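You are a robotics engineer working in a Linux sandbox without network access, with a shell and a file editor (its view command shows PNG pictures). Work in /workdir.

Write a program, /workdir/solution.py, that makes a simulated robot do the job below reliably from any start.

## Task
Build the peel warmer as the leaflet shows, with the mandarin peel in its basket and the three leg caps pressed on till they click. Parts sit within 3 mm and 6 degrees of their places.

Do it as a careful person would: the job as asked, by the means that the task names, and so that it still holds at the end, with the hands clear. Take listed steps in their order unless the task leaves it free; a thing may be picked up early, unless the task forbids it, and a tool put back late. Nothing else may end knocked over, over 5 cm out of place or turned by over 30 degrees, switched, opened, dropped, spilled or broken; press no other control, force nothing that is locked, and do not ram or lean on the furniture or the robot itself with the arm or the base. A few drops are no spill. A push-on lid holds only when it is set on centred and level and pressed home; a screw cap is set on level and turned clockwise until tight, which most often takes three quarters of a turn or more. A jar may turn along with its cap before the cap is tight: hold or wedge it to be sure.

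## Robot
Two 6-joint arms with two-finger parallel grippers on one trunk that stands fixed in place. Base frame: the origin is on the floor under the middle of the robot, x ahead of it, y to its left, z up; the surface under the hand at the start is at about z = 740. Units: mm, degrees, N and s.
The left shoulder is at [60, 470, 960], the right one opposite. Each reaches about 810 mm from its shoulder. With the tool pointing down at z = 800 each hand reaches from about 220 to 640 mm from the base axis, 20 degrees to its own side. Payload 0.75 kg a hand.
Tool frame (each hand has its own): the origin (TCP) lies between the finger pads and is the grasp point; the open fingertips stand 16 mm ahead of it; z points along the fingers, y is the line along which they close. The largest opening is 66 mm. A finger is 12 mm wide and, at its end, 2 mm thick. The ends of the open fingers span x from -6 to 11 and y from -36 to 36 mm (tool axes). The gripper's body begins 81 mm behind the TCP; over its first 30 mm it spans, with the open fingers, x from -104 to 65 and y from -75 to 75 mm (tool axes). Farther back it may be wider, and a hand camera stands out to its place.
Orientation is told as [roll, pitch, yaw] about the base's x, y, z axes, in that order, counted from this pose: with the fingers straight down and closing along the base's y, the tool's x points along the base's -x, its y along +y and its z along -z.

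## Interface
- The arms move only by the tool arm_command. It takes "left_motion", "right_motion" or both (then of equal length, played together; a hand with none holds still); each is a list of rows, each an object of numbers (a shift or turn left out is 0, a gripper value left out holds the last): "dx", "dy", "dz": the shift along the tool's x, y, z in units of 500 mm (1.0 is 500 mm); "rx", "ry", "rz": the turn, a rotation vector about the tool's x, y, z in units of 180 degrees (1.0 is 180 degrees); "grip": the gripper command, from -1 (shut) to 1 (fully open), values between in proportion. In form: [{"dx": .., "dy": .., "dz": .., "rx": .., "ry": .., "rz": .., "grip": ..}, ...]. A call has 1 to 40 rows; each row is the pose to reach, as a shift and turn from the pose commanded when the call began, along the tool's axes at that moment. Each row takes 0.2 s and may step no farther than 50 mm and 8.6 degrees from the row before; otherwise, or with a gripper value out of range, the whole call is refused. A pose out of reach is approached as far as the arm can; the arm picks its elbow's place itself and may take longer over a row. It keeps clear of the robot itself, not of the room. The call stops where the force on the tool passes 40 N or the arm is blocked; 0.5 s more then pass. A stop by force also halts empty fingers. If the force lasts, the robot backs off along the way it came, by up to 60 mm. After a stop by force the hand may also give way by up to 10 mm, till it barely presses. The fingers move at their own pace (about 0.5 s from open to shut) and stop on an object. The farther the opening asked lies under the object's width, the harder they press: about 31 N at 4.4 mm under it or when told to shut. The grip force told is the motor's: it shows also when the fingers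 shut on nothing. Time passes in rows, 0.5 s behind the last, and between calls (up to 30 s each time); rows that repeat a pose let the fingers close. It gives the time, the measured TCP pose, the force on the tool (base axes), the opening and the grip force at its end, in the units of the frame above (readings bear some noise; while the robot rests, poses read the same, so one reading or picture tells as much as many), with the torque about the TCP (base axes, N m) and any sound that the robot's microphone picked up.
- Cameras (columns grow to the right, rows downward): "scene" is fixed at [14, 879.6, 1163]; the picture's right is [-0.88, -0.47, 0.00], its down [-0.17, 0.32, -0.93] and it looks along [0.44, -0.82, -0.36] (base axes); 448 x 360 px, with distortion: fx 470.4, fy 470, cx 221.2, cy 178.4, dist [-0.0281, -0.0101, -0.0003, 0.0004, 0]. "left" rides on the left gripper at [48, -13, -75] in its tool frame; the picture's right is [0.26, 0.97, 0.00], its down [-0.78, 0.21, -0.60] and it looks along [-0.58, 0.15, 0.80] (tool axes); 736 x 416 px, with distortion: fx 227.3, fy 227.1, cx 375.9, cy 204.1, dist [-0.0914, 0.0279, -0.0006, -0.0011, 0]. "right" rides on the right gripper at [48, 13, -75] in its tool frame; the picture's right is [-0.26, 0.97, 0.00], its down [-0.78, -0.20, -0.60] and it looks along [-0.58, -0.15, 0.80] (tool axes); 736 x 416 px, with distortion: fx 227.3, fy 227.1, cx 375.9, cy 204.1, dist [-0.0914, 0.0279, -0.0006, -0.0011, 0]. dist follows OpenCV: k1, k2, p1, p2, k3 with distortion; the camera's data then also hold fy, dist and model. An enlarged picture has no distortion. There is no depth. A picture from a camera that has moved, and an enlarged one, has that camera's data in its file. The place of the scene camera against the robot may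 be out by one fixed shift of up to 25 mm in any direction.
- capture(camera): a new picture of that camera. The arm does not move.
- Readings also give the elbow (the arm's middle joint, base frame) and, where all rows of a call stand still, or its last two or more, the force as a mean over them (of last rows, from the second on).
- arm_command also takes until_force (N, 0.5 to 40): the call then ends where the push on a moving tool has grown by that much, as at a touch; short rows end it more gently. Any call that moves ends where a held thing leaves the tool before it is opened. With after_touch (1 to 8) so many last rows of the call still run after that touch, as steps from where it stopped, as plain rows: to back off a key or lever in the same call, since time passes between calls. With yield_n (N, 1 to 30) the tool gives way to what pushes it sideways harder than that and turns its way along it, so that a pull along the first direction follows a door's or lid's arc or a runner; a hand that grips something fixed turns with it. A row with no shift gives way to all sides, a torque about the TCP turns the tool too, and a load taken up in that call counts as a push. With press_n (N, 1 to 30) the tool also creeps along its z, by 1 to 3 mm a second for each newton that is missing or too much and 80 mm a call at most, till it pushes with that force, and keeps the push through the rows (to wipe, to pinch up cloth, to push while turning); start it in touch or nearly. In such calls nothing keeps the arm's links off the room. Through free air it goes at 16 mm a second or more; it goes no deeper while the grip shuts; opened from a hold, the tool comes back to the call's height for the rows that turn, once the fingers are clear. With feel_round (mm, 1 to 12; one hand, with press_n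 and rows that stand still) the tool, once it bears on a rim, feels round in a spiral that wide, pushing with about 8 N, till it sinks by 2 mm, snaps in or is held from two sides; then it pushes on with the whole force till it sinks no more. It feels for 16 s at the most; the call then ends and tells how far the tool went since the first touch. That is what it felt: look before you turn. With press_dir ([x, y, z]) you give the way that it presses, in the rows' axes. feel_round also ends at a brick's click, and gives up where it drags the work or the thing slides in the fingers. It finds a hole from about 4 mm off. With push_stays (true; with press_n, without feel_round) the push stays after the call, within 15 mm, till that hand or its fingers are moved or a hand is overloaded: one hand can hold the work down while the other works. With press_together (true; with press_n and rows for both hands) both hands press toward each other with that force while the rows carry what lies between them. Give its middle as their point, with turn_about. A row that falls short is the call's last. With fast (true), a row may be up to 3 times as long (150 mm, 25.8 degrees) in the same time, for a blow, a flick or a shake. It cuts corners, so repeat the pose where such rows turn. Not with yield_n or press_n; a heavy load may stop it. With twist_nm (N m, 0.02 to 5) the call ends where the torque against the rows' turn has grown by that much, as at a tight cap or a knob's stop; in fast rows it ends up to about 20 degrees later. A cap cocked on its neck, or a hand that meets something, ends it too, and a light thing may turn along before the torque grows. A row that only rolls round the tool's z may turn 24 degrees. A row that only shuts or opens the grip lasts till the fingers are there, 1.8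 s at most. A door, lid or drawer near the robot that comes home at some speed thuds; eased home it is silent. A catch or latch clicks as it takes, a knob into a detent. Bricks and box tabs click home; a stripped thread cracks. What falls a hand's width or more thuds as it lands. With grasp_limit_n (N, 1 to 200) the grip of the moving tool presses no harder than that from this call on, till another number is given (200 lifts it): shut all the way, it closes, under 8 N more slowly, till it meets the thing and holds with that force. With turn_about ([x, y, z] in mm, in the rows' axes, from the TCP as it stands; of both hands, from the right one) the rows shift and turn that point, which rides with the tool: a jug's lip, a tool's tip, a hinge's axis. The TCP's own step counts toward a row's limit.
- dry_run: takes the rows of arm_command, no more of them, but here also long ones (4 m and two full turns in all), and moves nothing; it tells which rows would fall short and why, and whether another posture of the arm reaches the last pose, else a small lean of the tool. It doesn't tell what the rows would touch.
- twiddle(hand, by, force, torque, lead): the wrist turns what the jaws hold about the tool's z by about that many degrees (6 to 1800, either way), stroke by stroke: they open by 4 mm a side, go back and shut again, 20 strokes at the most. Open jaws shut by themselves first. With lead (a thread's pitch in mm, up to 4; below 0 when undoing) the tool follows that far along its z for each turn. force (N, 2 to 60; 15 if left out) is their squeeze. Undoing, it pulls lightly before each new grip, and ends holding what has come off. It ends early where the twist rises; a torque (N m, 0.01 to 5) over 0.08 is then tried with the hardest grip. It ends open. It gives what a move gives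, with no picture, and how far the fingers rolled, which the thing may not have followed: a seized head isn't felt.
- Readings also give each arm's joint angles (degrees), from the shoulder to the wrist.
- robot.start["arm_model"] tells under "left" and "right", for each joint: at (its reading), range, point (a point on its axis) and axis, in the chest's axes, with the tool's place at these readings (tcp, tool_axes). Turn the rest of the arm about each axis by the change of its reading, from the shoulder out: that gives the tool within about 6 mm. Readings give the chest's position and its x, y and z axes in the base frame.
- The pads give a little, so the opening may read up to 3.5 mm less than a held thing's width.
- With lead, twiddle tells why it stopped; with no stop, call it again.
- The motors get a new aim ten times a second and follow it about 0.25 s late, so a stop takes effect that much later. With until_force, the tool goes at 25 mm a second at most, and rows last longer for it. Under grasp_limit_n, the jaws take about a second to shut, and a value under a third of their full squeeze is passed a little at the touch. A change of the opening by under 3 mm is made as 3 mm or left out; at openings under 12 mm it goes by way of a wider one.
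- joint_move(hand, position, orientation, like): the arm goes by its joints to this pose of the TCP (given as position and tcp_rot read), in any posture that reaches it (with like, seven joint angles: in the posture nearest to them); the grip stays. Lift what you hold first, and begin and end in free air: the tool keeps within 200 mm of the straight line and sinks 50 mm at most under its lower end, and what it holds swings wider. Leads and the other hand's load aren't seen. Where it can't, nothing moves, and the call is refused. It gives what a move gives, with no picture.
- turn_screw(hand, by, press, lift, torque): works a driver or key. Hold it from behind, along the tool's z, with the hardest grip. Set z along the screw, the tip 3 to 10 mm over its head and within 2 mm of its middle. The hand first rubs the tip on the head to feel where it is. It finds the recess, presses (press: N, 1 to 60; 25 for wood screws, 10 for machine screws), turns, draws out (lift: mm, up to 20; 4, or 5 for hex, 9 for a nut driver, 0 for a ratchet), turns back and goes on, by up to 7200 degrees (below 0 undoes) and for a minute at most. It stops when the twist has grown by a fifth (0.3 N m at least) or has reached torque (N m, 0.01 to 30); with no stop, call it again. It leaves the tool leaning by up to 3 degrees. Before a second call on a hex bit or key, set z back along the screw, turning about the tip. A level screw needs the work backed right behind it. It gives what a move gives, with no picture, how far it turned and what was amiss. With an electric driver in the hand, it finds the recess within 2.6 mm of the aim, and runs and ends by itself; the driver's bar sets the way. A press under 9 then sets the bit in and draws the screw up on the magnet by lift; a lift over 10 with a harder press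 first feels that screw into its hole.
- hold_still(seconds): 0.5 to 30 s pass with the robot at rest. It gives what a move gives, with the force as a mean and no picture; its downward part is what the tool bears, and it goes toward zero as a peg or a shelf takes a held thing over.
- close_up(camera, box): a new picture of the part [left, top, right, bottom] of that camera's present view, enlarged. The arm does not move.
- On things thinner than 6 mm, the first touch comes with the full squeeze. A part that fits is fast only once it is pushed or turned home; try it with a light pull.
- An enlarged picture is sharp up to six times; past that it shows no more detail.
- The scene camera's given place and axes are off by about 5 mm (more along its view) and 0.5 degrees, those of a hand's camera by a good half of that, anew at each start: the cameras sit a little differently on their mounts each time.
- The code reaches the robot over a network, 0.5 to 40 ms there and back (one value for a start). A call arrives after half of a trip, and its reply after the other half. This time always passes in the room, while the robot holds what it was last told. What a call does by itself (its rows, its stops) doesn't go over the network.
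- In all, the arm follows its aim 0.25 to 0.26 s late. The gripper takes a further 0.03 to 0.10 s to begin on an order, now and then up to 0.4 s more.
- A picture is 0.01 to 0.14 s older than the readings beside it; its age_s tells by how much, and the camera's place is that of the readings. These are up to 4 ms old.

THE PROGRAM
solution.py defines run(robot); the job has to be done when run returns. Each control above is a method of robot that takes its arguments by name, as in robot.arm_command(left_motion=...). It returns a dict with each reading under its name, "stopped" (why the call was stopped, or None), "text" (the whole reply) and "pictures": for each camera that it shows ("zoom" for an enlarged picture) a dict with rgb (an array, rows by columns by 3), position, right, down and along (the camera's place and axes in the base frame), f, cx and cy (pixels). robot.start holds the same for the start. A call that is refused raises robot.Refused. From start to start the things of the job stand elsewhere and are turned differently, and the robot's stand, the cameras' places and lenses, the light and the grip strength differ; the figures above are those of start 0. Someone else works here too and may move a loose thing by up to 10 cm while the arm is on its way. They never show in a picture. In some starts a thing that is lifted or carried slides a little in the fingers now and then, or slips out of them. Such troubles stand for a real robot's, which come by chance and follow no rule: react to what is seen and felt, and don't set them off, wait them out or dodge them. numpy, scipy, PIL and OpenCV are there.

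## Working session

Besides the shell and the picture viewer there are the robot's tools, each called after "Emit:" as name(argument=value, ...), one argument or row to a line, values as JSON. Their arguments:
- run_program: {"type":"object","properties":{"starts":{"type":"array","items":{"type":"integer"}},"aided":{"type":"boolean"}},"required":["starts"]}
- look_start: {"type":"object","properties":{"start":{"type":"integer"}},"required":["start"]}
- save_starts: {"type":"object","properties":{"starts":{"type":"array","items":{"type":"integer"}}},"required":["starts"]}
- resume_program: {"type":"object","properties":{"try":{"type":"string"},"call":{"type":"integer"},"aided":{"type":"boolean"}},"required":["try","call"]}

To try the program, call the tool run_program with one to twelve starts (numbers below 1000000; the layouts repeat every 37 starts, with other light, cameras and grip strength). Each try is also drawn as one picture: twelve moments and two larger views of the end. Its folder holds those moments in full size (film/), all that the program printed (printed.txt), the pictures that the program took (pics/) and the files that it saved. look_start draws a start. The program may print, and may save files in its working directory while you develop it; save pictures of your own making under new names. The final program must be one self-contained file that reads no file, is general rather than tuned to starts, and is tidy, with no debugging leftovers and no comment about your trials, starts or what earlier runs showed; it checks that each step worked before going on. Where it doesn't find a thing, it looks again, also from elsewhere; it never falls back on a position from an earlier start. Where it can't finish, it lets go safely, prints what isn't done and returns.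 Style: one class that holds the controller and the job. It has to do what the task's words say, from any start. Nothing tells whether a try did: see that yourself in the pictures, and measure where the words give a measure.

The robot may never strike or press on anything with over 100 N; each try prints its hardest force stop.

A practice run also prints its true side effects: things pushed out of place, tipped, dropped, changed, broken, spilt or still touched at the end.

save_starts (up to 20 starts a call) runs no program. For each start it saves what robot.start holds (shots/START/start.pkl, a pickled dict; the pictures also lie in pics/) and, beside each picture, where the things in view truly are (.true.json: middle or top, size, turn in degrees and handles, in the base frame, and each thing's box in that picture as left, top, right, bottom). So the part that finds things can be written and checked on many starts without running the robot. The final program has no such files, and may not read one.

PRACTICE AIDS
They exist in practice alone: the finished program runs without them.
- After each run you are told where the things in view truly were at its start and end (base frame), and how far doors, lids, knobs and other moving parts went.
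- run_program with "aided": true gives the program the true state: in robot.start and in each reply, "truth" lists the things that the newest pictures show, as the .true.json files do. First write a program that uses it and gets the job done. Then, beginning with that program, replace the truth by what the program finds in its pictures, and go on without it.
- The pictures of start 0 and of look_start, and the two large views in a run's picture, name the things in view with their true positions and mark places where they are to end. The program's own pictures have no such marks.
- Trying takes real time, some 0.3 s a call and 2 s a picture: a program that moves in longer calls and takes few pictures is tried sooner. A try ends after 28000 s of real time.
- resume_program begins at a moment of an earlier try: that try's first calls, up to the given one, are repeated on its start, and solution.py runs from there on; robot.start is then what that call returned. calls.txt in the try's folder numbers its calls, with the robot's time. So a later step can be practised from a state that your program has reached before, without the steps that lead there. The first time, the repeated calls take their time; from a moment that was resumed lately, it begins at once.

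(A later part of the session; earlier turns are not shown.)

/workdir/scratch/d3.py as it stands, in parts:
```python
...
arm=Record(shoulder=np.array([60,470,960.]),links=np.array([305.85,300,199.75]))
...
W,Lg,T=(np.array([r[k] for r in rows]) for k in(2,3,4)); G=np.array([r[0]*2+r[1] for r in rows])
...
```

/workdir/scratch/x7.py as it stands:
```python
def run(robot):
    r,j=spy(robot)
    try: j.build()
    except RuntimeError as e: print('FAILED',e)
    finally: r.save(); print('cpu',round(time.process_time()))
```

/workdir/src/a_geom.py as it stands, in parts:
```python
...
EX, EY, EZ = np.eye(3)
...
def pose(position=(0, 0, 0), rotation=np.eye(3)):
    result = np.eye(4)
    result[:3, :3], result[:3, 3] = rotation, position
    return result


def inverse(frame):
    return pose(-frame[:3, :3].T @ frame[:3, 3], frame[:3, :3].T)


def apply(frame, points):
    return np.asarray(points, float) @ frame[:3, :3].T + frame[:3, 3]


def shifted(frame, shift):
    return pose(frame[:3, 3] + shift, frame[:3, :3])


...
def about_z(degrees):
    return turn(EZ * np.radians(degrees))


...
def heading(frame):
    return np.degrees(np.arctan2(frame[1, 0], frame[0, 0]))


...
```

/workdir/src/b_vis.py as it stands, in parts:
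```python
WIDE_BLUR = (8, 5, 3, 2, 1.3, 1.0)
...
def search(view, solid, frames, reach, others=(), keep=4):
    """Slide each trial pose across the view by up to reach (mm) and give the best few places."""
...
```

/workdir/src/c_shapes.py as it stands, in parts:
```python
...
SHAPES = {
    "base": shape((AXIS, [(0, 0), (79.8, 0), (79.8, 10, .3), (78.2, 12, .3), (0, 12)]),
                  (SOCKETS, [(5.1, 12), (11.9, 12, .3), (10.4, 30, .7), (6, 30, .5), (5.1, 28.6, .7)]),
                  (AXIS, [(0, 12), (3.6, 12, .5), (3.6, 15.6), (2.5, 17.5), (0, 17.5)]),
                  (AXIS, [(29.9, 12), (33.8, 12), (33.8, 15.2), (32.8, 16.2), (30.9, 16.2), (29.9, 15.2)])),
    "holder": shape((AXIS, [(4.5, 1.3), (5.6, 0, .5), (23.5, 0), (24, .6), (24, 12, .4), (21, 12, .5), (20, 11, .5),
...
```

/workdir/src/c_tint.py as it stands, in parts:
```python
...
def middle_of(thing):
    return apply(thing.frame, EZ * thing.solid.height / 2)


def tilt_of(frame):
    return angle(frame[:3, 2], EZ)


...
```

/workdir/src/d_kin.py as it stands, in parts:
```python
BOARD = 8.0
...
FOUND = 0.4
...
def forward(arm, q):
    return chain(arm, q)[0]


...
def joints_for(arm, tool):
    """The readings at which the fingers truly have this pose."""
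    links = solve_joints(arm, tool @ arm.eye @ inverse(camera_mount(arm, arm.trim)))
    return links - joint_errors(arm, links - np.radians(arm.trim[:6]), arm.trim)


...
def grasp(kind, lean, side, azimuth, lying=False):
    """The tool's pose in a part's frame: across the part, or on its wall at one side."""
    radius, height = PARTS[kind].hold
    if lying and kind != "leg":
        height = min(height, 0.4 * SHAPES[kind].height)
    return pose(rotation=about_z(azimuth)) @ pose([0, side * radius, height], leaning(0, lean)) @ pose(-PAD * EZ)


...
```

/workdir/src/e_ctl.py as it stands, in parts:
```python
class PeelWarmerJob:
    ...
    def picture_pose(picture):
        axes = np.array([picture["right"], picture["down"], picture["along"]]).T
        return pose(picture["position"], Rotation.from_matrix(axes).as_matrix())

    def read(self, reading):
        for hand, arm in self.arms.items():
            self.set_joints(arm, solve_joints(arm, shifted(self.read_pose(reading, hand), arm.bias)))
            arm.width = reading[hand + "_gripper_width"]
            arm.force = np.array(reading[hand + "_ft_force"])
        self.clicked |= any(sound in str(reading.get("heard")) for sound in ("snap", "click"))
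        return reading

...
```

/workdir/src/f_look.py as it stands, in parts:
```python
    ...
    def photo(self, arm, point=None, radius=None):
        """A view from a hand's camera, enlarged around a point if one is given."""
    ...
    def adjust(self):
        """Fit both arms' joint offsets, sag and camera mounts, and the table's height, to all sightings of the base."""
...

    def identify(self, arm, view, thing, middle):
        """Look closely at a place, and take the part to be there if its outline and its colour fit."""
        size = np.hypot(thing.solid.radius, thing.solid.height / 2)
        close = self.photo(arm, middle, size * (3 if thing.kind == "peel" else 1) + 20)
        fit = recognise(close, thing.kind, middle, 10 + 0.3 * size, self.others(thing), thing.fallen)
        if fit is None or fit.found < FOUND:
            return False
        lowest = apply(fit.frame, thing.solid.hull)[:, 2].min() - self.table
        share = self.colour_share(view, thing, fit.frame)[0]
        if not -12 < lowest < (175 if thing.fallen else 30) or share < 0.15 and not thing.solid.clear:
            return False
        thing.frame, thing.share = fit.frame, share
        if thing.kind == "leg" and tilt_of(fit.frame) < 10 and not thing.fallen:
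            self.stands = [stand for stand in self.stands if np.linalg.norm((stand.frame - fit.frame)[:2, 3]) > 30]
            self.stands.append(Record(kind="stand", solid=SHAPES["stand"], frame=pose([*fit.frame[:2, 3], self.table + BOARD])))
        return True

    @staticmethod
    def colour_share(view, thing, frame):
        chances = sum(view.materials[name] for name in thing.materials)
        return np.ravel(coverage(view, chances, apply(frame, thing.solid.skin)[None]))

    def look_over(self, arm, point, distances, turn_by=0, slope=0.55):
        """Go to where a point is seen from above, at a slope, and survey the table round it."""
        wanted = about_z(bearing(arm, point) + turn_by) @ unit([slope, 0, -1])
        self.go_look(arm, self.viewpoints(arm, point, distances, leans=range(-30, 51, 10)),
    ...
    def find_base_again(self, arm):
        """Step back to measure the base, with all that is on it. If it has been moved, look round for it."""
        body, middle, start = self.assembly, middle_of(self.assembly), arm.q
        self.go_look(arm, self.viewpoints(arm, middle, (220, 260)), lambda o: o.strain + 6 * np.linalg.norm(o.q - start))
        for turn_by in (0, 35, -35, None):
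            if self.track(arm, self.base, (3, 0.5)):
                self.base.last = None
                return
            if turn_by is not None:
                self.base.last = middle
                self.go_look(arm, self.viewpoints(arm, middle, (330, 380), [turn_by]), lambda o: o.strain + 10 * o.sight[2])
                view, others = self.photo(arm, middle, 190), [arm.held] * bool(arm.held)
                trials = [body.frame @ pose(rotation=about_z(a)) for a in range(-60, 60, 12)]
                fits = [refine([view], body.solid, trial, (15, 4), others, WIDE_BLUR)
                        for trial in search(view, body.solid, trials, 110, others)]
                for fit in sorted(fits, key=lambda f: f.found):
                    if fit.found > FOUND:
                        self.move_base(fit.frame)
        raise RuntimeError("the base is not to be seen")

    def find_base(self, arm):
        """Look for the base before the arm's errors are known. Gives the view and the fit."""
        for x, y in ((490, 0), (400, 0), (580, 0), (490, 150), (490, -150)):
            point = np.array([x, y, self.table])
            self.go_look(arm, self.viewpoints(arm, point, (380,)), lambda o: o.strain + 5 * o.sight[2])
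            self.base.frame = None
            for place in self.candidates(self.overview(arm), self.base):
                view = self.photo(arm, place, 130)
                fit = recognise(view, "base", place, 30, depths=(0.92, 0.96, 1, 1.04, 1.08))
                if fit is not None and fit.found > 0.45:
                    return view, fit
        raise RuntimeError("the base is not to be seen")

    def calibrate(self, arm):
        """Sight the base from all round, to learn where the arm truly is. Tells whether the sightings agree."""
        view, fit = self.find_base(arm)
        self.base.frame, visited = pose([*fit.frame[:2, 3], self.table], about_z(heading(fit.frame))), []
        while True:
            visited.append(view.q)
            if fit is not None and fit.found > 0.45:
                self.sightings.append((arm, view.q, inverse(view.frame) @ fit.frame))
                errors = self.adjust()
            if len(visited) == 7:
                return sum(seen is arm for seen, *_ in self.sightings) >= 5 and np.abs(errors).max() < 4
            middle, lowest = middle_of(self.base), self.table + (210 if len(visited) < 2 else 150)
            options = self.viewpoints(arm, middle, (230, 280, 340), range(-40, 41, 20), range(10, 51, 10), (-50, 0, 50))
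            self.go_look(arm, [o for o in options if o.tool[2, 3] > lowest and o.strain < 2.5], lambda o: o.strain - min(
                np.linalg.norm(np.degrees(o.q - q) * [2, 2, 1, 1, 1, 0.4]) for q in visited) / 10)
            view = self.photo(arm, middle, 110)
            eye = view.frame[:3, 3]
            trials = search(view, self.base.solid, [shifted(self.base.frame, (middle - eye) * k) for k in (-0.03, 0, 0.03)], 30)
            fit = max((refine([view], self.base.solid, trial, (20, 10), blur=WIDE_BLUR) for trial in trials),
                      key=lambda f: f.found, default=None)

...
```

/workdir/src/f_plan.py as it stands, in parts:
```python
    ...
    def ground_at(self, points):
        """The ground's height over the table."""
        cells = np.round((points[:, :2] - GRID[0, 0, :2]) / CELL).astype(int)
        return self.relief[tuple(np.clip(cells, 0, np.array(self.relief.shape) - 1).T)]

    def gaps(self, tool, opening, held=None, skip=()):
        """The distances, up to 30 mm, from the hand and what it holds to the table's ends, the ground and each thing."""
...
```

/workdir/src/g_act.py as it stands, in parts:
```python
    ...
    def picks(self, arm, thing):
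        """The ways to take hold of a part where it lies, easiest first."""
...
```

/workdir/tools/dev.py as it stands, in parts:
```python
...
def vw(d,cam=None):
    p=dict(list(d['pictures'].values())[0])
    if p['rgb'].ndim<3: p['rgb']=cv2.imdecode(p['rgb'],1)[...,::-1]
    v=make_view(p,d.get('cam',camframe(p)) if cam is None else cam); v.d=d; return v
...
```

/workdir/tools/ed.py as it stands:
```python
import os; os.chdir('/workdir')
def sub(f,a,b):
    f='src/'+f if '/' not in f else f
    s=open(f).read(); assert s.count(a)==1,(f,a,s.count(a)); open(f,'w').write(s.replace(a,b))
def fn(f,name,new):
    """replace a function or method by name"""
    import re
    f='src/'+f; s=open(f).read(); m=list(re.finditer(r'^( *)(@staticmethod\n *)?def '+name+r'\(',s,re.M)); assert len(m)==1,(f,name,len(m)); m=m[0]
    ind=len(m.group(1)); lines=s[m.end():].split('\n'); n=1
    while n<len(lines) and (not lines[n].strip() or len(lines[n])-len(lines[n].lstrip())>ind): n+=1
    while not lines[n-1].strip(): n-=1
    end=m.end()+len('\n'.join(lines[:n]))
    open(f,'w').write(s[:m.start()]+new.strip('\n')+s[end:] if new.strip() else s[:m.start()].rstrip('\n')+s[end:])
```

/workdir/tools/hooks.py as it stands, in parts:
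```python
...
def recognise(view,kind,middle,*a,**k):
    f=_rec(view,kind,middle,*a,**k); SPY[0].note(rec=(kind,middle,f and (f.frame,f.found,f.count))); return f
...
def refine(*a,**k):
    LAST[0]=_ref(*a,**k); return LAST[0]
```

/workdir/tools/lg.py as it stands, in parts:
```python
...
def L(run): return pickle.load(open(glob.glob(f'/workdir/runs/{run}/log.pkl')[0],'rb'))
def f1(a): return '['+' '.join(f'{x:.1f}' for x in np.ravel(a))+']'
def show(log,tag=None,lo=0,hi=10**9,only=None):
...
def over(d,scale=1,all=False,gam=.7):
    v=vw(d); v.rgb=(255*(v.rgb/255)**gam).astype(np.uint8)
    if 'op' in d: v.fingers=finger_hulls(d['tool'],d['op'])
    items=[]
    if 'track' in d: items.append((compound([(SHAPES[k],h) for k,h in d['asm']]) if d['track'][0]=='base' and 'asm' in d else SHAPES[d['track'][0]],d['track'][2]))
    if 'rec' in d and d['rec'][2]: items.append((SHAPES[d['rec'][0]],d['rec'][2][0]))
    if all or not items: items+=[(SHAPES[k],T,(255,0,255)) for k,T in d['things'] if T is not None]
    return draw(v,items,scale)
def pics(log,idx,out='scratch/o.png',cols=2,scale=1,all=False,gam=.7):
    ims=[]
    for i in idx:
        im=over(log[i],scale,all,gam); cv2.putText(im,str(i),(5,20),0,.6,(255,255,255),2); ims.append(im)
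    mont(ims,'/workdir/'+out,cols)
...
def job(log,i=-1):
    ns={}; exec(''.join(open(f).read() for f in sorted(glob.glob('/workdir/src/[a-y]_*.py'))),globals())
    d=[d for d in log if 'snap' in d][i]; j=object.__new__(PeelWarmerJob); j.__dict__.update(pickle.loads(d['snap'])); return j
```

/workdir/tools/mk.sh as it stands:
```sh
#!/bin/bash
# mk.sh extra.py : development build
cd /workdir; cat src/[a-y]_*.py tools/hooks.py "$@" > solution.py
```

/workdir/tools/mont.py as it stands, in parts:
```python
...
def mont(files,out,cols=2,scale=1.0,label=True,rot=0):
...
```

Emit:
run_program(
  starts=[7,23,29,17],
)

```text
start 7: the program ran to its end; ended at 238 s after 116 calls; force stops 0; side effects: none; picture: runs/026_start7/film.png
truly, at the start (base frame, mm): peel warmer base middle [448.0, 71.0, 755.0], turned 3.0 degrees; tealight holder middle [355.0, 208.0, 754.0], turned -123.0 degrees; tealight middle [303.0, 282.0, 756.0], turned -57.0 degrees; glass chimney middle [280.0, 418.0, 772.0], turned -29.0 degrees; brass leg middle [415.0, 215.0, 807.0], turned -90.0 degrees; brass leg middle [480.0, 215.0, 807.0], turned -90.0 degrees; brass leg middle [545.0, 215.0, 807.0], turned -90.0 degrees; pot ring middle [489.0, 375.0, 759.0], turned -90.0 degrees; copper pot middle [517.0, -97.0, 776.0], turned -91.0 degrees; steeping basket middle [518.0, -305.0, 772.0], turned -65.0 degrees; mandarin peel middle [368.0, -255.0, 758.0], turned 8.0 degrees; copper lid middle [413.0, -168.0, 764.0], turned -91.0 degrees; leg cap middle [329.0, -387.0, 749.0], turned -177.0 degrees; leg cap middle [389.0, -334.0, 757.0], turned 29.0 degrees; leg cap middle [276.0, -66.0, 749.0], turned -106.0 degrees; peel warmer parts board middle [441.0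, -188.0, 744.0], turned -91.0 degrees
truly, at the end (base frame, mm): peel warmer base middle [448.0, 71.0, 755.0], turned 3.0 degrees; tealight holder middle [355.0, 208.0, 754.0], turned -123.0 degrees; tealight middle [303.0, 282.0, 756.0], turned -57.0 degrees; glass chimney middle [280.0, 418.0, 772.0], turned -29.0 degrees; brass leg middle [415.0, 215.0, 807.0], turned -90.0 degrees; brass leg middle [480.0, 215.0, 807.0], turned -90.0 degrees; brass leg middle [545.0, 215.0, 807.0], turned -90.0 degrees; pot ring middle [489.0, 375.0, 759.0], turned -90.0 degrees; copper pot middle [517.0, -97.0, 776.0], turned -91.0 degrees; steeping basket middle [518.0, -305.0, 772.0], turned -65.0 degrees; mandarin peel middle [368.0, -255.0, 758.0], turned 8.0 degrees; copper lid middle [413.0, -168.0, 764.0], turned -91.0 degrees; leg cap middle [329.0, -387.0, 749.0], turned -177.0 degrees; leg cap middle [389.0, -334.0, 757.0], turned 29.0 degrees; leg cap middle [276.0, -66.0, 749.0], turned -106.0 degrees; peel warmer parts board middle [441.0, -188.0, 744.0], turned -91.0 degrees
FAILED the sightings of the base do not agree
cpu 34

start 23: the program ran to its end; ended at 583 s after 448 calls; force stops 0; side effects: none; picture: runs/026_start23/film.png
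truly, at the start (base frame, mm): peel warmer base middle [588.0, -37.0, 755.0], turned -97.0 degrees; tealight holder middle [452.0, 110.0, 754.0], turned -72.0 degrees; tealight middle [396.0, 208.0, 756.0], turned -20.0 degrees; glass chimney middle [404.0, 323.0, 774.0], turned -117.0 degrees; brass leg middle [515.0, 115.0, 807.0], turned -90.0 degrees; brass leg middle [580.0, 115.0, 807.0], turned -90.0 degrees; brass leg middle [645.0, 115.0, 807.0], turned -90.0 degrees; pot ring middle [589.0, 275.0, 759.0], turned -90.0 degrees; copper pot middle [610.0, -208.0, 776.0], turned -90.0 degrees; steeping basket middle [611.0, -315.0, 772.0], turned 0.0 degrees; mandarin peel middle [528.0, -186.0, 758.0], turned -88.0 degrees; copper lid middle [383.0, -256.0, 763.0], turned -8.0 degrees; leg cap middle [510.0, -368.0, 757.0], turned 117.0 degrees; leg cap middle [410.0, -128.0, 749.0], turned 4.0 degrees; leg cap middle [467.0, -454.0, 757.0], turned -99.0 degrees; peel warmer parts board middle [535.0, -300.0, 744.0], turned -90.0 degrees
truly, at the end (base frame, mm): peel warmer base middle [588.0, -37.0, 755.0], turned -97.0 degrees; tealight holder middle [460.0, -538.0, 746.0], turned -91.0 degrees; tealight middle [396.0, 208.0, 756.0], turned -20.0 degrees; glass chimney middle [404.0, 323.0, 774.0], turned -116.0 degrees; brass leg middle [515.0, 115.0, 807.0], turned -90.0 degrees; brass leg middle [580.0, 115.0, 807.0], turned -90.0 degrees; brass leg middle [645.0, 115.0, 807.0], turned -90.0 degrees; pot ring middle [589.0, 275.0, 759.0], turned -90.0 degrees; copper pot middle [610.0, -208.0, 776.0], turned -90.0 degrees; steeping basket middle [611.0, -315.0, 772.0], turned 0.0 degrees; mandarin peel middle [528.0, -186.0, 758.0], turned -88.0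 degrees; copper lid middle [383.0, -256.0, 763.0], turned -8.0 degrees; leg cap middle [510.0, -368.0, 757.0], turned 117.0 degrees; leg cap middle [410.0, -128.0, 749.0], turned 4.0 degrees; leg cap middle [467.0, -454.0, 757.0], turned -99.0 degrees; peel warmer parts board middle [535.0, -300.0, 744.0], turned -90.0 degrees
tealight holder: it is not where it was
tealight holder: not seated yet
tealight holder: not seated yet
tealight holder: not seated yet
tealight holder: not seated yet
tealight holder: not seated yet
tealight holder: not seated yet
tealight holder: not seated yet
tealight holder: not seated yet
FAILED the tealight holder could not be fitted
cpu 73

start 29: the program ran to its end; ended at 594 s after 440 calls; force stops 0; side effects: none; picture: runs/026_start29/film.png
truly, at the start (base frame, mm): peel warmer base middle [528.0, -87.0, 755.0], turned -84.0 degrees; tealight holder middle [375.0, 185.0, 754.0], turned -176.0 degrees; tealight middle [544.0, 127.0, 756.0], turned 15.0 degrees; glass chimney middle [360.0, 279.0, 774.0], turned -68.0 degrees; brass leg middle [465.0, 78.0, 807.0], turned -91.0 degrees; brass leg middle [530.0, 77.0, 807.0], turned -91.0 degrees; brass leg middle [595.0, 75.0, 807.0], turned -91.0 degrees; pot ring middle [542.0, 236.0, 759.0], turned -91.0 degrees; copper pot middle [576.0, -271.0, 776.0], turned -81.0 degrees; steeping basket middle [591.0, -485.0, 772.0], turned -142.0 degrees; mandarin peel middle [397.0, -488.0, 758.0], turned -123.0 degrees; copper lid middle [396.0, -395.0, 764.0], turned 65.0 degrees; leg cap middle [419.0, -226.0, 757.0], turned 170.0 degrees; leg cap middle [378.0, -176.0, 749.0], turned -7.0 degrees; leg cap middle [512.0, -557.0, 749.0], turned -3.0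 degrees; peel warmer parts board middle [485.0, -350.0, 744.0], turned -90.0 degrees
truly, at the end (base frame, mm): peel warmer base middle [528.0, -87.0, 755.0], turned -84.0 degrees; tealight holder middle [491.0, -449.0, 754.0], turned -97.0 degrees; tealight middle [544.0, 127.0, 756.0], turned 15.0 degrees; glass chimney middle [360.0, 279.0, 774.0], turned -68.0 degrees; brass leg middle [465.0, 78.0, 807.0], turned -91.0 degrees; brass leg middle [530.0, 77.0, 807.0], turned -91.0 degrees; brass leg middle [595.0, 75.0, 807.0], turned -91.0 degrees; pot ring middle [542.0, 236.0, 759.0], turned -91.0 degrees; copper pot middle [576.0, -271.0, 776.0], turned -81.0 degrees; steeping basket middle [591.0, -485.0, 772.0], turned -142.0 degrees; mandarin peel middle [397.0, -488.0, 758.0], turned -123.0 degrees; copper lid middle [396.0, -395.0, 764.0], turned 65.0 degrees; leg cap middle [419.0, -226.0, 757.0], turned 170.0 degrees; leg cap middle [378.0, -176.0, 749.0], turned -7.0 degrees; leg cap middle [512.0, -557.0, 749.0], turned -3.0 degrees; peel warmer parts board middle [485.0, -350.0, 744.0], turned -90.0 degrees
tealight holder: not seated yet
tealight holder: not seated yet
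tealight holder: not seated yet
tealight holder: not seated yet
tealight holder: not seated yet
tealight holder: not seated yet
tealight holder: not seated yet
tealight holder: not seated yet
tealight holder: not seated yet
FAILED the tealight holder could not be fitted
cpu 80

start 17: the program ran to its end; ended at 1068 s after 979 calls; force stops 0; side effects: none; picture: runs/026_start17/film.png
truly, at the start (base frame, mm): peel warmer base middle [535.0, -35.0, 755.0], turned -90.0 degrees; tealight holder middle [331.0, 197.0, 752.0], turned -4.0 degrees; tealight middle [423.0, 212.0, 756.0], turned -69.0 degrees; glass chimney middle [353.0, 367.0, 774.0], turned 69.0 degrees; brass leg middle [467.0, 137.0, 807.0], turned -88.0 degrees; brass leg middle [532.0, 140.0, 807.0], turned -88.0 degrees; brass leg middle [597.0, 142.0, 807.0], turned -88.0 degrees; pot ring middle [536.0, 300.0, 759.0], turned -88.0 degrees; copper pot middle [561.0, -209.0, 776.0], turned -91.0 degrees; steeping basket middle [576.0, -400.0, 772.0], turned -146.0 degrees; mandarin peel middle [479.0, -296.0, 758.0], turned -1.0 degrees; copper lid middle [356.0, -207.0, 764.0], turned -63.0 degrees; leg cap middle [485.0, -205.0, 757.0], turned 133.0 degrees; leg cap middle [321.0, -369.0, 749.0], turned -83.0 degrees; leg cap middle [485.0, -394.0, 757.0], turned 153.0 degrees; peel warmer parts board middle [485.0, -300.0, 744.0], turned -91.0 degrees
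truly, at the end (base frame, mm): peel warmer base middle [535.0, -35.0, 755.0], turned -90.0 degrees; tealight holder middle [535.0, -35.0, 758.0], turned 108.0 degrees; tealight middle [534.0, -35.0, 767.0], turned -135.0 degrees; glass chimney middle [534.0, -35.0, 778.0], turned 118.0 degrees; brass leg middle [597.0, -35.0, 812.0], turned -122.0 degrees; brass leg middle [504.0, -89.0, 812.0], turned -174.0 degrees; brass leg middle [504.0, 19.0, 812.0], turned -100.0 degrees; pot ring middle [530.0, -43.0, 856.0], turned 150.0 degrees; copper pot middle [534.0, -35.0, 850.0], turned -102.0 degrees; steeping basket middle [534.0, -35.0, 867.0], turned -24.0 degrees; copper lid middle [534.0, -36.0, 898.0], turned 22.0 degrees; leg cap middle [504.0, 19.0, 869.0], turned -167.0 degrees; leg cap middle [597.0, -35.0, 869.0], turned 78.0 degrees; leg cap middle [503.0, -89.0, 869.0], turned -135.0 degrees; peel warmer parts board middle [486.0, -299.0, 744.0], turned -91.0 degrees; peel warmer parts board middle [483.0, 253.0, 753.0], turned -88.0 degrees
tealight: the fingers did not close on it
leg cap: not seated yet
leg cap: not seated yet
cpu 83
```

```bash
cd /workdir && cat > scratch/s1.py <<'E'
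exec(open('/workdir/tools/lg.py').read())
log=L('026_start23'); j=job(log,0)
print(j.leaflet,j.span,j.table,f1(j.base.frame[:3,3]))
for t in j.things: print(t.kind,f1(t.frame[:3,3]),round(tilt_of(t.frame)),end='; ')
print()
log=L('026_start7')
for i,d in enumerate(log):
    if 'rec' in d: show(log,None,i,i)
E
python3 scratch/s1.py
```

```text
(np.float64(708.0), np.float64(-186.0), np.float64(172.0)) (np.float64(-734.0), np.float64(668.0)) 739.2979246340745 [590.1 -34.8 739.3]
base [590.1 -34.8 739.3] 0; holder [454.2 111.5 747.6] 0; tealight [398.5 209.3 737.1] 4; chimney [566.6 -54.1 741.3] 0; leg [522.9 111.6 735.5] 0; leg [590.4 112.4 736.8] 0; leg [648.9 116.7 745.9] 0; ring [581.9 277.2 755.2] 0; cap [414.1 -136.5 748.0] 90; cap [514.3 -366.2 746.8] 0; cap [471.1 -452.7 745.8] 0; pot [616.5 -198.9 740.3] 2; basket [615.4 -313.0 747.4] 0; peel [531.5 -185.1 749.2] 0; lid [389.2 -255.8 742.9] 11; stand [522.9 111.6 747.3] 0; stand [590.4 112.4 747.3] 0; stand [648.9 116.7 747.3] 0; 
16 0 close  rec base [463.6 73.2 746.5] tilt4 f0.56
32 0 close  rec base [459.9 66.3 730.8] tilt3 f0.71
48 0 close  rec base [449.7 53.3 741.1] tilt3 f0.19
51 0 close  rec base [443.6 73.1 744.6] tilt1 f0.61
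67 0 close  rec base [460.0 66.1 730.7] tilt3 f0.72
84 0 close  rec base [451.1 63.0 725.1] tilt2 f0.29
87 0 close  rec base [444.4 73.4 744.3] tilt0 f0.61
103 0 close  rec base [460.0 66.2 730.9] tilt3 f0.72
```

```bash
cd /workdir && cat > scratch/s1.py <<'E'
exec(open('/workdir/tools/lg.py').read())
for r in ('026_start23','026_start29','026_start17'):
    log=L(r); print(r,[(i,f1(d['rec'][2][0][:3,3]),round(d['rec'][2][1],2)) for i,d in enumerate(log) if 'rec' in d and d['rec'][0]=='chimney' and d['rec'][2]][:8])
log=L('026_start7')
I=[i for i in range(14,47) if log[i]['call']=='close_up']
print(I,[log[i]['h'] for i in I])
pics(log,I,cols=5,scale=.4)
E
python3 scratch/s1.py
```

```text
026_start23 [(63, '[566.6 -54.1 741.3]', np.float64(0.48))]
026_start29 [(63, '[513.3 -97.1 745.0]', np.float64(0.46))]
026_start17 [(54, '[717.1 -91.5 757.2]', np.float64(0.16)), (67, '[350.5 369.5 747.3]', np.float64(0.68)), (214, '[351.3 369.0 747.5]', np.float64(0.64))]
[16, 18, 20, 22, 24, 26, 28, 32, 34, 36, 38, 40, 42, 44] ['left', 'left', 'left', 'left', 'left', 'left', 'left', 'right', 'right', 'right', 'right', 'right', 'right', 'right']
```

View /workdir/scratch/o.png

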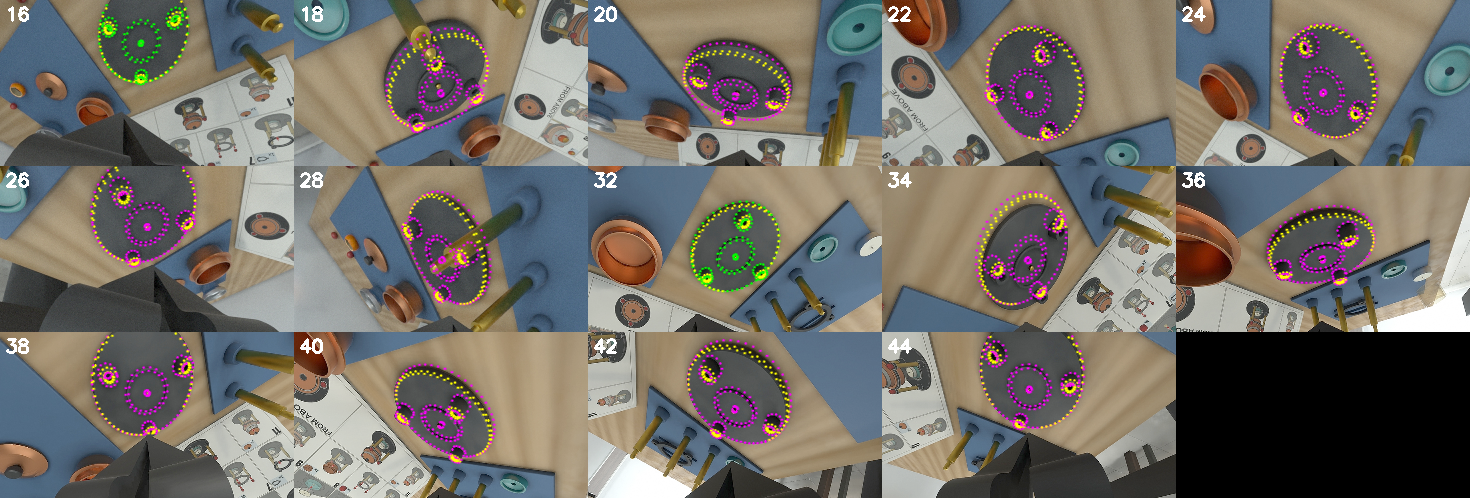

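```bash
cd /workdir && cat > scratch/cal.py <<'E'
exec(open('/workdir/tools/lg.py').read())
j=job(L('026_start23'),0)
for r in sys.argv[1:]:
    log=L(r); I=[i for i in range(10,48) if log[i]['call']=='close_up' and 'cam' in log[i] and not log[i]['stack'] and log[i]['pictures']['zoom']['f']<1300]
    I=[i for i in I if 'rec' in log[i] or log[i]['things']][:14]
    j.sightings=[]; j.table=740.
    for a in j.arms.values(): a.trim=np.zeros(16)
    F=[]
    for i in I:
        d=log[i]; arm=j.arms[d['h']]; v=vw(d); arm.mount=inverse(forward(arm,d['q']))@j.picture_pose(d['pictures']['zoom'])
        if 'rec' in d: T=d['rec'][2][0]; f=d['rec'][2][1]; n=d['rec'][2][2]; j.base.frame=pose([*T[:2,3],740],about_z(heading(T)))
        else:
            B=d['things'][0][1]; m=apply(B,15*EZ); eye=v.frame[:3,3]
            fit=max((refine([v],SHAPES['base'],t,(20,10),blur=WIDE_BLUR) for t in search(v,SHAPES['base'],[shifted(B,(m-eye)*k) for k in(-.03,0,.03)],30)),key=lambda f:f.found); T,f,n=fit.frame,fit.found,fit.count
        F.append((i,round(float(f),2),int(n)))
        if f>.45: j.sightings.append((arm,d['q'],inverse(v.frame)@T)); e=j.adjust()
    print(r,F); print(np.abs(e).max(axis=1).round(1), np.abs(e).argmax(axis=1))
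E
python3 scratch/cal.py 026_start7 025_start7 026_start17 026_start29
```

```text
026_start7 [(16, 0.56, 339), (18, 0.56, 450), (20, 0.62, 462), (22, 0.59, 468), (24, 0.6, 468), (26, 0.61, 403), (28, 0.49, 445), (32, 0.71, 407), (34, 0.71, 453), (36, 0.7, 449), (38, 0.69, 413), (40, 0.7, 442), (42, 0.72, 460), (44, 0.72, 409)]
[3.5 2.7 1.8 2.9 2.1 4.  2.5 2.  1.6 1.  1.1 1.7 1.3 1.8] [2 3 4 4 4 3 1 2 5 4 2 5 2 0]
025_start7 [(16, 0.55, 343), (18, 0.55, 451), (20, 0.6, 464), (22, 0.59, 469), (24, 0.59, 471), (26, 0.61, 399), (28, 0.5, 443), (32, 0.71, 406), (34, 0.72, 453), (36, 0.71, 449), (38, 0.69, 411), (40, 0.7, 443), (42, 0.72, 459), (44, 0.73, 412)]
[3.4 3.  1.9 2.9 2.  3.8 2.3 1.4 1.8 1.3 1.2 1.5 0.8 1.5] [2 3 4 4 4 3 1 0 5 1 2 5 3 3]
026_start17 [(16, 0.66, 402), (18, 0.64, 462), (20, 0.65, 447), (22, 0.6, 434), (24, 0.66, 466), (26, 0.64, 450), (28, 0.68, 452), (32, 0.68, 422), (34, 0.66, 469), (36, 0.69, 449), (38, 0.66, 443), (40, 0.62, 403), (42, 0.66, 459), (44, 0.66, 452)]
[1.6 0.8 0.9 0.7 1.  0.7 1.1 1.  1.3 1.1 0.8 1.7 1.2 1.2] [2 2 5 0 4 2 1 3 0 0 4 4 1 0]
026_start29 [(16, 0.44, 331), (17, 0.16, 260), (18, 0.17, 379), (21, 0.19, 233), (22, 0.15, 394), (25, 0.6, 371), (27, 0.64, 465), (29, 0.54, 443), (31, 0.63, 443), (33, 0.64, 456), (35, 0.61, 460), (37, 0.58, 448), (41, 0.62, 431), (43, 0.61, 463)]
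[3.  0.8 0.8 0.7 0.8 2.1 1.  0.6 0.7] [1 4 3 0 2 2 3 4 3]
```

```bash
cd /workdir && cat > scratch/e1.py <<'E'
exec(open('/workdir/tools/ed.py').read())
fn('f_look.py','identify','''
    def identify(self, arm, view, thing, middle):
        """Look closely at a place, and take the part to be there if its outline and its colour fit.
        Only a part that has been handled can be on top of another."""
        solid, others = thing.solid, self.others(thing)
        crowded = any(np.linalg.norm((middle_of(other) - middle)[:2]) < 0.7 * (other.solid.radius + solid.radius)
                      for other in others if other.kind != "stand")
        if crowded and not thing.fallen:
            return False
        size = np.hypot(solid.radius, solid.height / 2)
        close = self.photo(arm, middle, size * (3 if thing.kind == "peel" else 1) + 20)
        fit = recognise(close, thing.kind, middle, 10 + 0.3 * size, others, thing.fallen)
        if fit is None or fit.found < FOUND + 0.13 * (crowded and solid.clear):
            return False
        lowest = apply(fit.frame, solid.hull)[:, 2].min() - self.table
        share = self.colour_share(view, thing, fit.frame)[0]
        if not -12 < lowest < (175 if thing.fallen else 30) or share < 0.15 and not solid.clear:
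            return False
        thing.frame, thing.share = fit.frame, share
        if thing.kind == "leg" and tilt_of(fit.frame) < 10 and not thing.fallen:
            self.stands = [stand for stand in self.stands if np.linalg.norm((stand.frame - fit.frame)[:2, 3]) > 30]
            foot = pose([*fit.frame[:2, 3], self.table + BOARD])
            self.stands.append(Record(kind="stand", solid=SHAPES["stand"], frame=foot))
        return True
''')
s=open('src/f_look.py').read().replace('fit.found > 0.45','fit.found > FOUND').replace('np.abs(errors).max() < 4','np.abs(errors).max() < 6.5').replace('else 150)','else 165)'); open('src/f_look.py','w').write(s)
E
python3 scratch/e1.py && tools/mk.sh scratch/x7.py && python3 -c "import solution"
cat > scratch/s1.py <<'E'
exec(open('/workdir/tools/lg.py').read())
log=L('026_start17')
i=[i for i,d in enumerate(log) if 'snap' in d][0]
show(log,None,i-9,i+8)
E
python3 scratch/s1.py
```

```text
152 190 arm_c pick/grip_at at[394.6 243.1 871.2] w51.9 F[2.0 -2.7 -0.5]
153 194 arm_c pick/grip_at/travel at[441.4 248.0 807.2] w51.9 F[-7.8 0.7 1.2]
154 0 close pick/grip_at/track tealight True [423.1 213.6 748.8] ax[0.2 0.4] f0.81 n229
155 195 arm_c pick/grip_at/slide at[429.2 230.0 780.8] w51.9 F[-0.3 0.4 2.6]
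156 0 close pick/grip_at/track tealight True [423.1 214.0 748.9] ax[0.3 0.4] f0.80 n235
157 197 arm_c pick/grip_at/steer miss[-0.6 -0.2 -1.4] tz773.8 F[-1.1 0.7 2.7]
158 198 arm_c pick/grip_at/steer miss[2.0 -0.1 0.3] tz767.7 F[0.4 0.7 1.2]
159 199 arm_c pick/grip_at/steer miss[0.5 -0.4 1.6] tz763.9 F[-0.3 -0.4 2.0]
160 200 arm_c grip_at/settle/steer miss[0.3 -0.0 -0.5] tz762.4 F[1.5 0.0 2.1]
161 205 arm_c pick/grip_at at[422.2 214.4 760.4] w0.0 F[-1.5 1.0 2.4]
162 206 arm_c recover at[422.1 214.4 760.3] w10.1 F[-2.2 0.3 2.8]
163 208 arm_c recover/slide at[436.9 238.4 791.9] w10.1 F[-0.1 -0.2 -4.3]
164 208 joint recover
165 212 arm_c inspect/travel at[397.2 237.4 882.3] w10.1 F[7.1 -4.5 -0.6]
166 214 arm_c inspect/survey at[397.0 237.5 882.4] w0.0 F[4.6 -3.2 -2.9]
167 0 captu inspect/survey
168 0 close inspect/survey rec tealight [422.6 203.4 759.0] tilt13 f0.10
169 0 close inspect/survey rec tealight [414.7 146.8 747.5] tilt1 f0.74
```

Emit:
run_program(
  starts=[7,23,29,30],
)

```text
start 7: the program ran to its end; ended at 726 s after 683 calls; force stops 0; side effects: none; picture: runs/027_start7/film.png
truly, at the start (base frame, mm): peel warmer base middle [448.0, 71.0, 755.0], turned 3.0 degrees; tealight holder middle [355.0, 208.0, 754.0], turned -123.0 degrees; tealight middle [303.0, 282.0, 756.0], turned -57.0 degrees; glass chimney middle [280.0, 418.0, 772.0], turned -29.0 degrees; brass leg middle [415.0, 215.0, 807.0], turned -90.0 degrees; brass leg middle [480.0, 215.0, 807.0], turned -90.0 degrees; brass leg middle [545.0, 215.0, 807.0], turned -90.0 degrees; pot ring middle [489.0, 375.0, 759.0], turned -90.0 degrees; copper pot middle [517.0, -97.0, 776.0], turned -91.0 degrees; steeping basket middle [518.0, -305.0, 772.0], turned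 -65.0 degrees; mandarin peel middle [368.0, -255.0, 758.0], turned 8.0 degrees; copper lid middle [413.0, -168.0, 764.0], turned -91.0 degrees; leg cap middle [329.0, -387.0, 749.0], turned -177.0 degrees; leg cap middle [389.0, -334.0, 757.0], turned 29.0 degrees; leg cap middle [276.0, -66.0, 749.0], turned -106.0 degrees; peel warmer parts board middle [441.0, -188.0, 744.0], turned -91.0 degrees
truly, at the end (base frame, mm): peel warmer base middle [448.0, 71.0, 755.0], turned 3.0 degrees; tealight holder middle [448.0, 71.0, 758.0], turned 174.0 degrees; tealight middle [449.0, 71.0, 767.0], turned -49.0 degrees; glass chimney middle [448.0, 71.0, 778.0], turned 100.0 degrees; brass leg middle [503.0, 42.0, 812.0], turned -118.0 degrees; brass leg middle [396.0, 37.0, 812.0], turned -114.0 degrees; brass leg middle [445.0, 133.0, 812.0], turned -101.0 degrees; pot ring middle [456.0, 67.0, 856.0], turned -118.0 degrees; copper pot middle [517.0, -97.0, 776.0], turned -91.0 degrees; steeping basket middle [518.0, -305.0, 772.0], turned -65.0 degrees; mandarin peel middle [368.0, -255.0, 758.0], turned 8.0 degrees; copper lid middle [413.0, -168.0, 764.0], turned -91.0 degrees; leg cap middle [329.0, -387.0, 749.0], turned -177.0 degrees; leg cap middle [389.0, -334.0, 757.0], turned 29.0 degrees; leg cap middle [276.0, -66.0, 749.0], turned -106.0 degrees; peel warmer parts board middle [435.0, 329.0, 753.0], turned -90.0 degrees
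leg cap: there is no way to take it
leg cap: there is no way to take it
leg cap: there is no way to take it
leg cap: there is no way to take it
leg cap: there is no way to take it
leg cap: there is no way to take it
leg cap: there is no way to take it
leg cap: there is no way to take it
leg cap: there is no way to take it
FAILED the leg cap could not be fitted
cpu 67

start 23: the program ran to its end; ended at 1503 s after 1274 calls; force stops 0; side effects: none; picture: runs/027_start23/film.png
truly, at the start (base frame, mm): peel warmer base middle [588.0, -37.0, 755.0], turned -97.0 degrees; tealight holder middle [452.0, 110.0, 754.0], turned -72.0 degrees; tealight middle [396.0, 208.0, 756.0], turned -20.0 degrees; glass chimney middle [404.0, 323.0, 774.0], turned -117.0 degrees; brass leg middle [515.0, 115.0, 807.0], turned -90.0 degrees; brass leg middle [580.0, 115.0, 807.0], turned -90.0 degrees; brass leg middle [645.0, 115.0, 807.0], turned -90.0 degrees; pot ring middle [589.0, 275.0, 759.0], turned -90.0 degrees; copper pot middle [610.0, -208.0, 776.0], turned -90.0 degrees; steeping basket middle [611.0, -315.0, 772.0], turned 0.0 degrees; mandarin peel middle [528.0, -186.0, 758.0], turned -88.0 degrees; copper lid middle [383.0, -256.0, 763.0], turned -8.0 degrees; leg cap middle [510.0, -368.0, 757.0], turned 117.0 degrees; leg cap middle [410.0, -128.0, 749.0], turned 4.0 degrees; leg cap middle [467.0, -454.0, 757.0], turned -99.0 degrees; peel warmer parts board middle [535.0, -300.0, 744.0], turned -90.0 degrees
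truly, at the end (base frame, mm): peel warmer base middle [588.0, -37.0, 755.0], turned -97.0 degrees; tealight holder middle [588.0, -36.0, 758.0], turned -90.0 degrees; tealight middle [588.0, -35.0, 767.0], turned -110.0 degrees; glass chimney middle [588.0, -37.0, 778.0], turned -63.0 degrees; brass leg middle [650.0, -44.0, 811.0], turned -109.0 degrees; brass leg middle [551.0, -86.0, 812.0], turned -157.0 degrees; brass leg middle [563.0, 20.0, 811.0], turned -108.0 degrees; pot ring middle [583.0, -44.0, 856.0], turned 143.0 degrees; copper pot middle [589.0, -36.0, 850.0], turned -18.0 degrees; steeping basket middle [589.0, -37.0, 867.0], turned 101.0 degrees; mandarin peel middle [582.0, -42.0, 855.0], turned -149.0 degrees; copper lid middle [383.0, -256.0, 763.0], turned -8.0 degrees; leg cap middle [551.0, -86.0, 869.0], turned -179.0 degrees; leg cap middle [650.0, -43.0, 870.0], turned 16.0 degrees; leg cap middle [563.0, 20.0, 869.0], turned -139.0 degrees; peel warmer parts board middle [535.0, -300.0, 744.0], turned -90.0 degrees
leg cap: not seated yet
mandarin peel: it is not where it was
mandarin peel: it is not where it was
mandarin peel: not seated yet
mandarin peel: it is not to be seen
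mandarin peel: it is not to be seen
mandarin peel: it is not to be seen
mandarin peel: it is not to be seen
mandarin peel: it is not to be seen
mandarin peel: it is not to be seen
FAILED the mandarin peel could not be fitted
cpu 108

start 29: the program ran to its end; ended at 1065 s after 944 calls; force stops 0; side effects: none; picture: runs/027_start29/film.png
truly, at the start (base frame, mm): peel warmer base middle [528.0, -87.0, 755.0], turned -84.0 degrees; tealight holder middle [375.0, 185.0, 754.0], turned -176.0 degrees; tealight middle [544.0, 127.0, 756.0], turned 15.0 degrees; glass chimney middle [360.0, 279.0, 774.0], turned -68.0 degrees; brass leg middle [465.0, 78.0, 807.0], turned -91.0 degrees; brass leg middle [530.0, 77.0, 807.0], turned -91.0 degrees; brass leg middle [595.0, 75.0, 807.0], turned -91.0 degrees; pot ring middle [542.0, 236.0, 759.0], turned -91.0 degrees; copper pot middle [576.0, -271.0, 776.0], turned -81.0 degrees; steeping basket middle [591.0, -485.0, 772.0], turned -142.0 degrees; mandarin peel middle [397.0, -488.0, 758.0], turned -123.0 degrees; copper lid middle [396.0, -395.0, 764.0], turned 65.0 degrees; leg cap middle [419.0, -226.0, 757.0], turned 170.0 degrees; leg cap middle [378.0, -176.0, 749.0], turned -7.0 degrees; leg cap middle [512.0, -557.0, 749.0], turned -3.0 degrees; peel warmer parts board middle [485.0, -350.0, 744.0], turned -90.0 degrees
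truly, at the end (base frame, mm): peel warmer base middle [528.0, -87.0, 755.0], turned -84.0 degrees; tealight holder middle [528.0, -87.0, 758.0], turned 93.0 degrees; tealight middle [529.0, -86.0, 767.0], turned 43.0 degrees; glass chimney middle [528.0, -88.0, 778.0], turned -2.0 degrees; brass leg middle [590.0, -80.0, 812.0], turned -106.0 degrees; brass leg middle [503.0, -144.0, 811.0], turned -37.0 degrees; brass leg middle [491.0, -37.0, 811.0], turned -87.0 degrees; pot ring middle [524.0, -96.0, 856.0], turned 157.0 degrees; copper pot middle [528.0, -87.0, 850.0], turned -39.0 degrees; steeping basket middle [528.0, -88.0, 866.0], turned -51.0 degrees; copper lid middle [527.0, -87.0, 897.0], turned -1.0 degrees; leg cap middle [491.0, -37.0, 869.0], turned 102.0 degrees; leg cap middle [590.0, -80.0, 869.0], turned -79.0 degrees; leg cap middle [503.0, -144.0, 869.0], turned 35.0 degrees; peel warmer parts board middle [485.0, -350.0, 744.0], turned -90.0 degrees
leg cap: not seated yet
leg cap: not seated yet
cpu 99

start 30: the program ran to its end; ended at 1119 s after 1069 calls; force stops 0; side effects: none; picture: runs/027_start30/film.png
truly, at the start (base frame, mm): peel warmer base middle [466.0, 72.0, 755.0], turned 0.0 degrees; tealight holder middle [284.0, 239.0, 754.0], turned 142.0 degrees; tealight middle [368.0, 290.0, 756.0], turned -27.0 degrees; glass chimney middle [370.0, 414.0, 774.0], turned -26.0 degrees; brass leg middle [407.0, 232.0, 807.0], turned -91.0 degrees; brass leg middle [472.0, 230.0, 807.0], turned -91.0 degrees; brass leg middle [537.0, 229.0, 807.0], turned -91.0 degrees; pot ring middle [485.0, 390.0, 759.0], turned -91.0 degrees; copper pot middle [522.0, -88.0, 776.0], turned -4.0 degrees;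 steeping basket middle [547.0, -297.0, 772.0], turned -104.0 degrees; mandarin peel middle [400.0, -270.0, 758.0], turned -3.0 degrees; copper lid middle [412.0, -166.0, 764.0], turned -91.0 degrees; leg cap middle [251.0, -200.0, 749.0], turned 106.0 degrees; leg cap middle [375.0, -102.0, 757.0], turned -167.0 degrees; leg cap middle [310.0, -335.0, 757.0], turned 107.0 degrees; peel warmer parts board middle [440.0, -187.0, 744.0], turned -91.0 degrees
truly, at the end (base frame, mm): peel warmer base middle [466.0, 72.0, 755.0], turned 0.0 degrees; tealight holder middle [466.0, 72.0, 758.0], turned 80.0 degrees; tealight middle [465.0, 71.0, 767.0], turned 15.0 degrees; glass chimney middle [467.0, 72.0, 778.0], turned -128.0 degrees; brass leg middle [520.0, 41.0, 812.0], turned -133.0 degrees; brass leg middle [412.0, 41.0, 811.0], turned -106.0 degrees; brass leg middle [466.0, 134.0, 811.0], turned -112.0 degrees; pot ring middle [458.0, 68.0, 856.0], turned 120.0 degrees; copper pot middle [466.0, 72.0, 850.0], turned -44.0 degrees; steeping basket middle [466.0, 72.0, 867.0], turned 26.0 degrees; copper lid middle [466.0, 71.0, 898.0], turned 15.0 degrees; leg cap middle [466.0, 134.0, 869.0], turned 118.0 degrees; leg cap middle [412.0, 41.0, 870.0], turned -55.0 degrees; leg cap middle [520.0, 41.0, 869.0], turned 30.0 degrees; peel warmer parts board middle [430.0, 346.0, 753.0], turned -91.0 degrees; peel warmer parts board middle [440.0, -187.0, 744.0], turned -91.0 degrees
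cpu 86
```

```bash
cd /workdir && cat > scratch/s1.py <<'E'
exec(open('/workdir/tools/lg.py').read())
log=L('027_start7'); j=job(log,0)
t=[t for t in j.parts if t.kind=='cap' and t.frame[0,3]<300][0]
print(f1(t.frame[:3,3]),f1(t.frame[:3,2]),j.table,[(x,j.ground_at(np.array([[x,-66,0.]]))) for x in (240,260,276,290)])
for a in j.arms.values():
    P=j.picks(a,t); print(a.hand,[(o.lean,o.azimuth,round(o.cost,1)) for o in P][:6])
a=j.arms['right']
for az in (0,180):
  for lean in (-120,-90,-60,60,90,120):
    tool=t.frame@grasp('cap',lean,0,az,True)
    if tool[2,2]<-.4: print(az,lean,np.degrees(joints_for(a,tool)).round(),j.gaps(tool,32)[:3].round(1))
g=np.where(np.isnan(j.ground),j.relief*6,np.where(j.ground>0,255,120)).astype(np.uint8)[::-1,::-1]
log=L('027_start23')
idx=[i for i,d in enumerate(log) if d['tag']=='peel' and ('track' in d or 'rec' in d) and d['stack'][0] in('pick','inspect') and 'find' not in d['stack']]
for i in idx[:12]: show(log,None,i,i)
k=[i for i,d in enumerate(log) if 'peel_is_in' in d['stack'] and d['call']=='close_up'][0]
show(log,None,k-9,k)
mont([np.dstack([g]*3)[:,100:630],cv2.resize(over(log[k],all=True),(530,300))],'/workdir/scratch/o.png',2)
E
python3 scratch/s1.py
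```

```text
Traceback (most recent call last):
  File "/workdir/scratch/s1.py", line 3, in <module>
    t=[t for t in j.parts if t.kind=='cap' and t.frame[0,3]<300][0]
                                               ~~~~~~~^^^^^
TypeError: 'NoneType' object is not subscriptable
```

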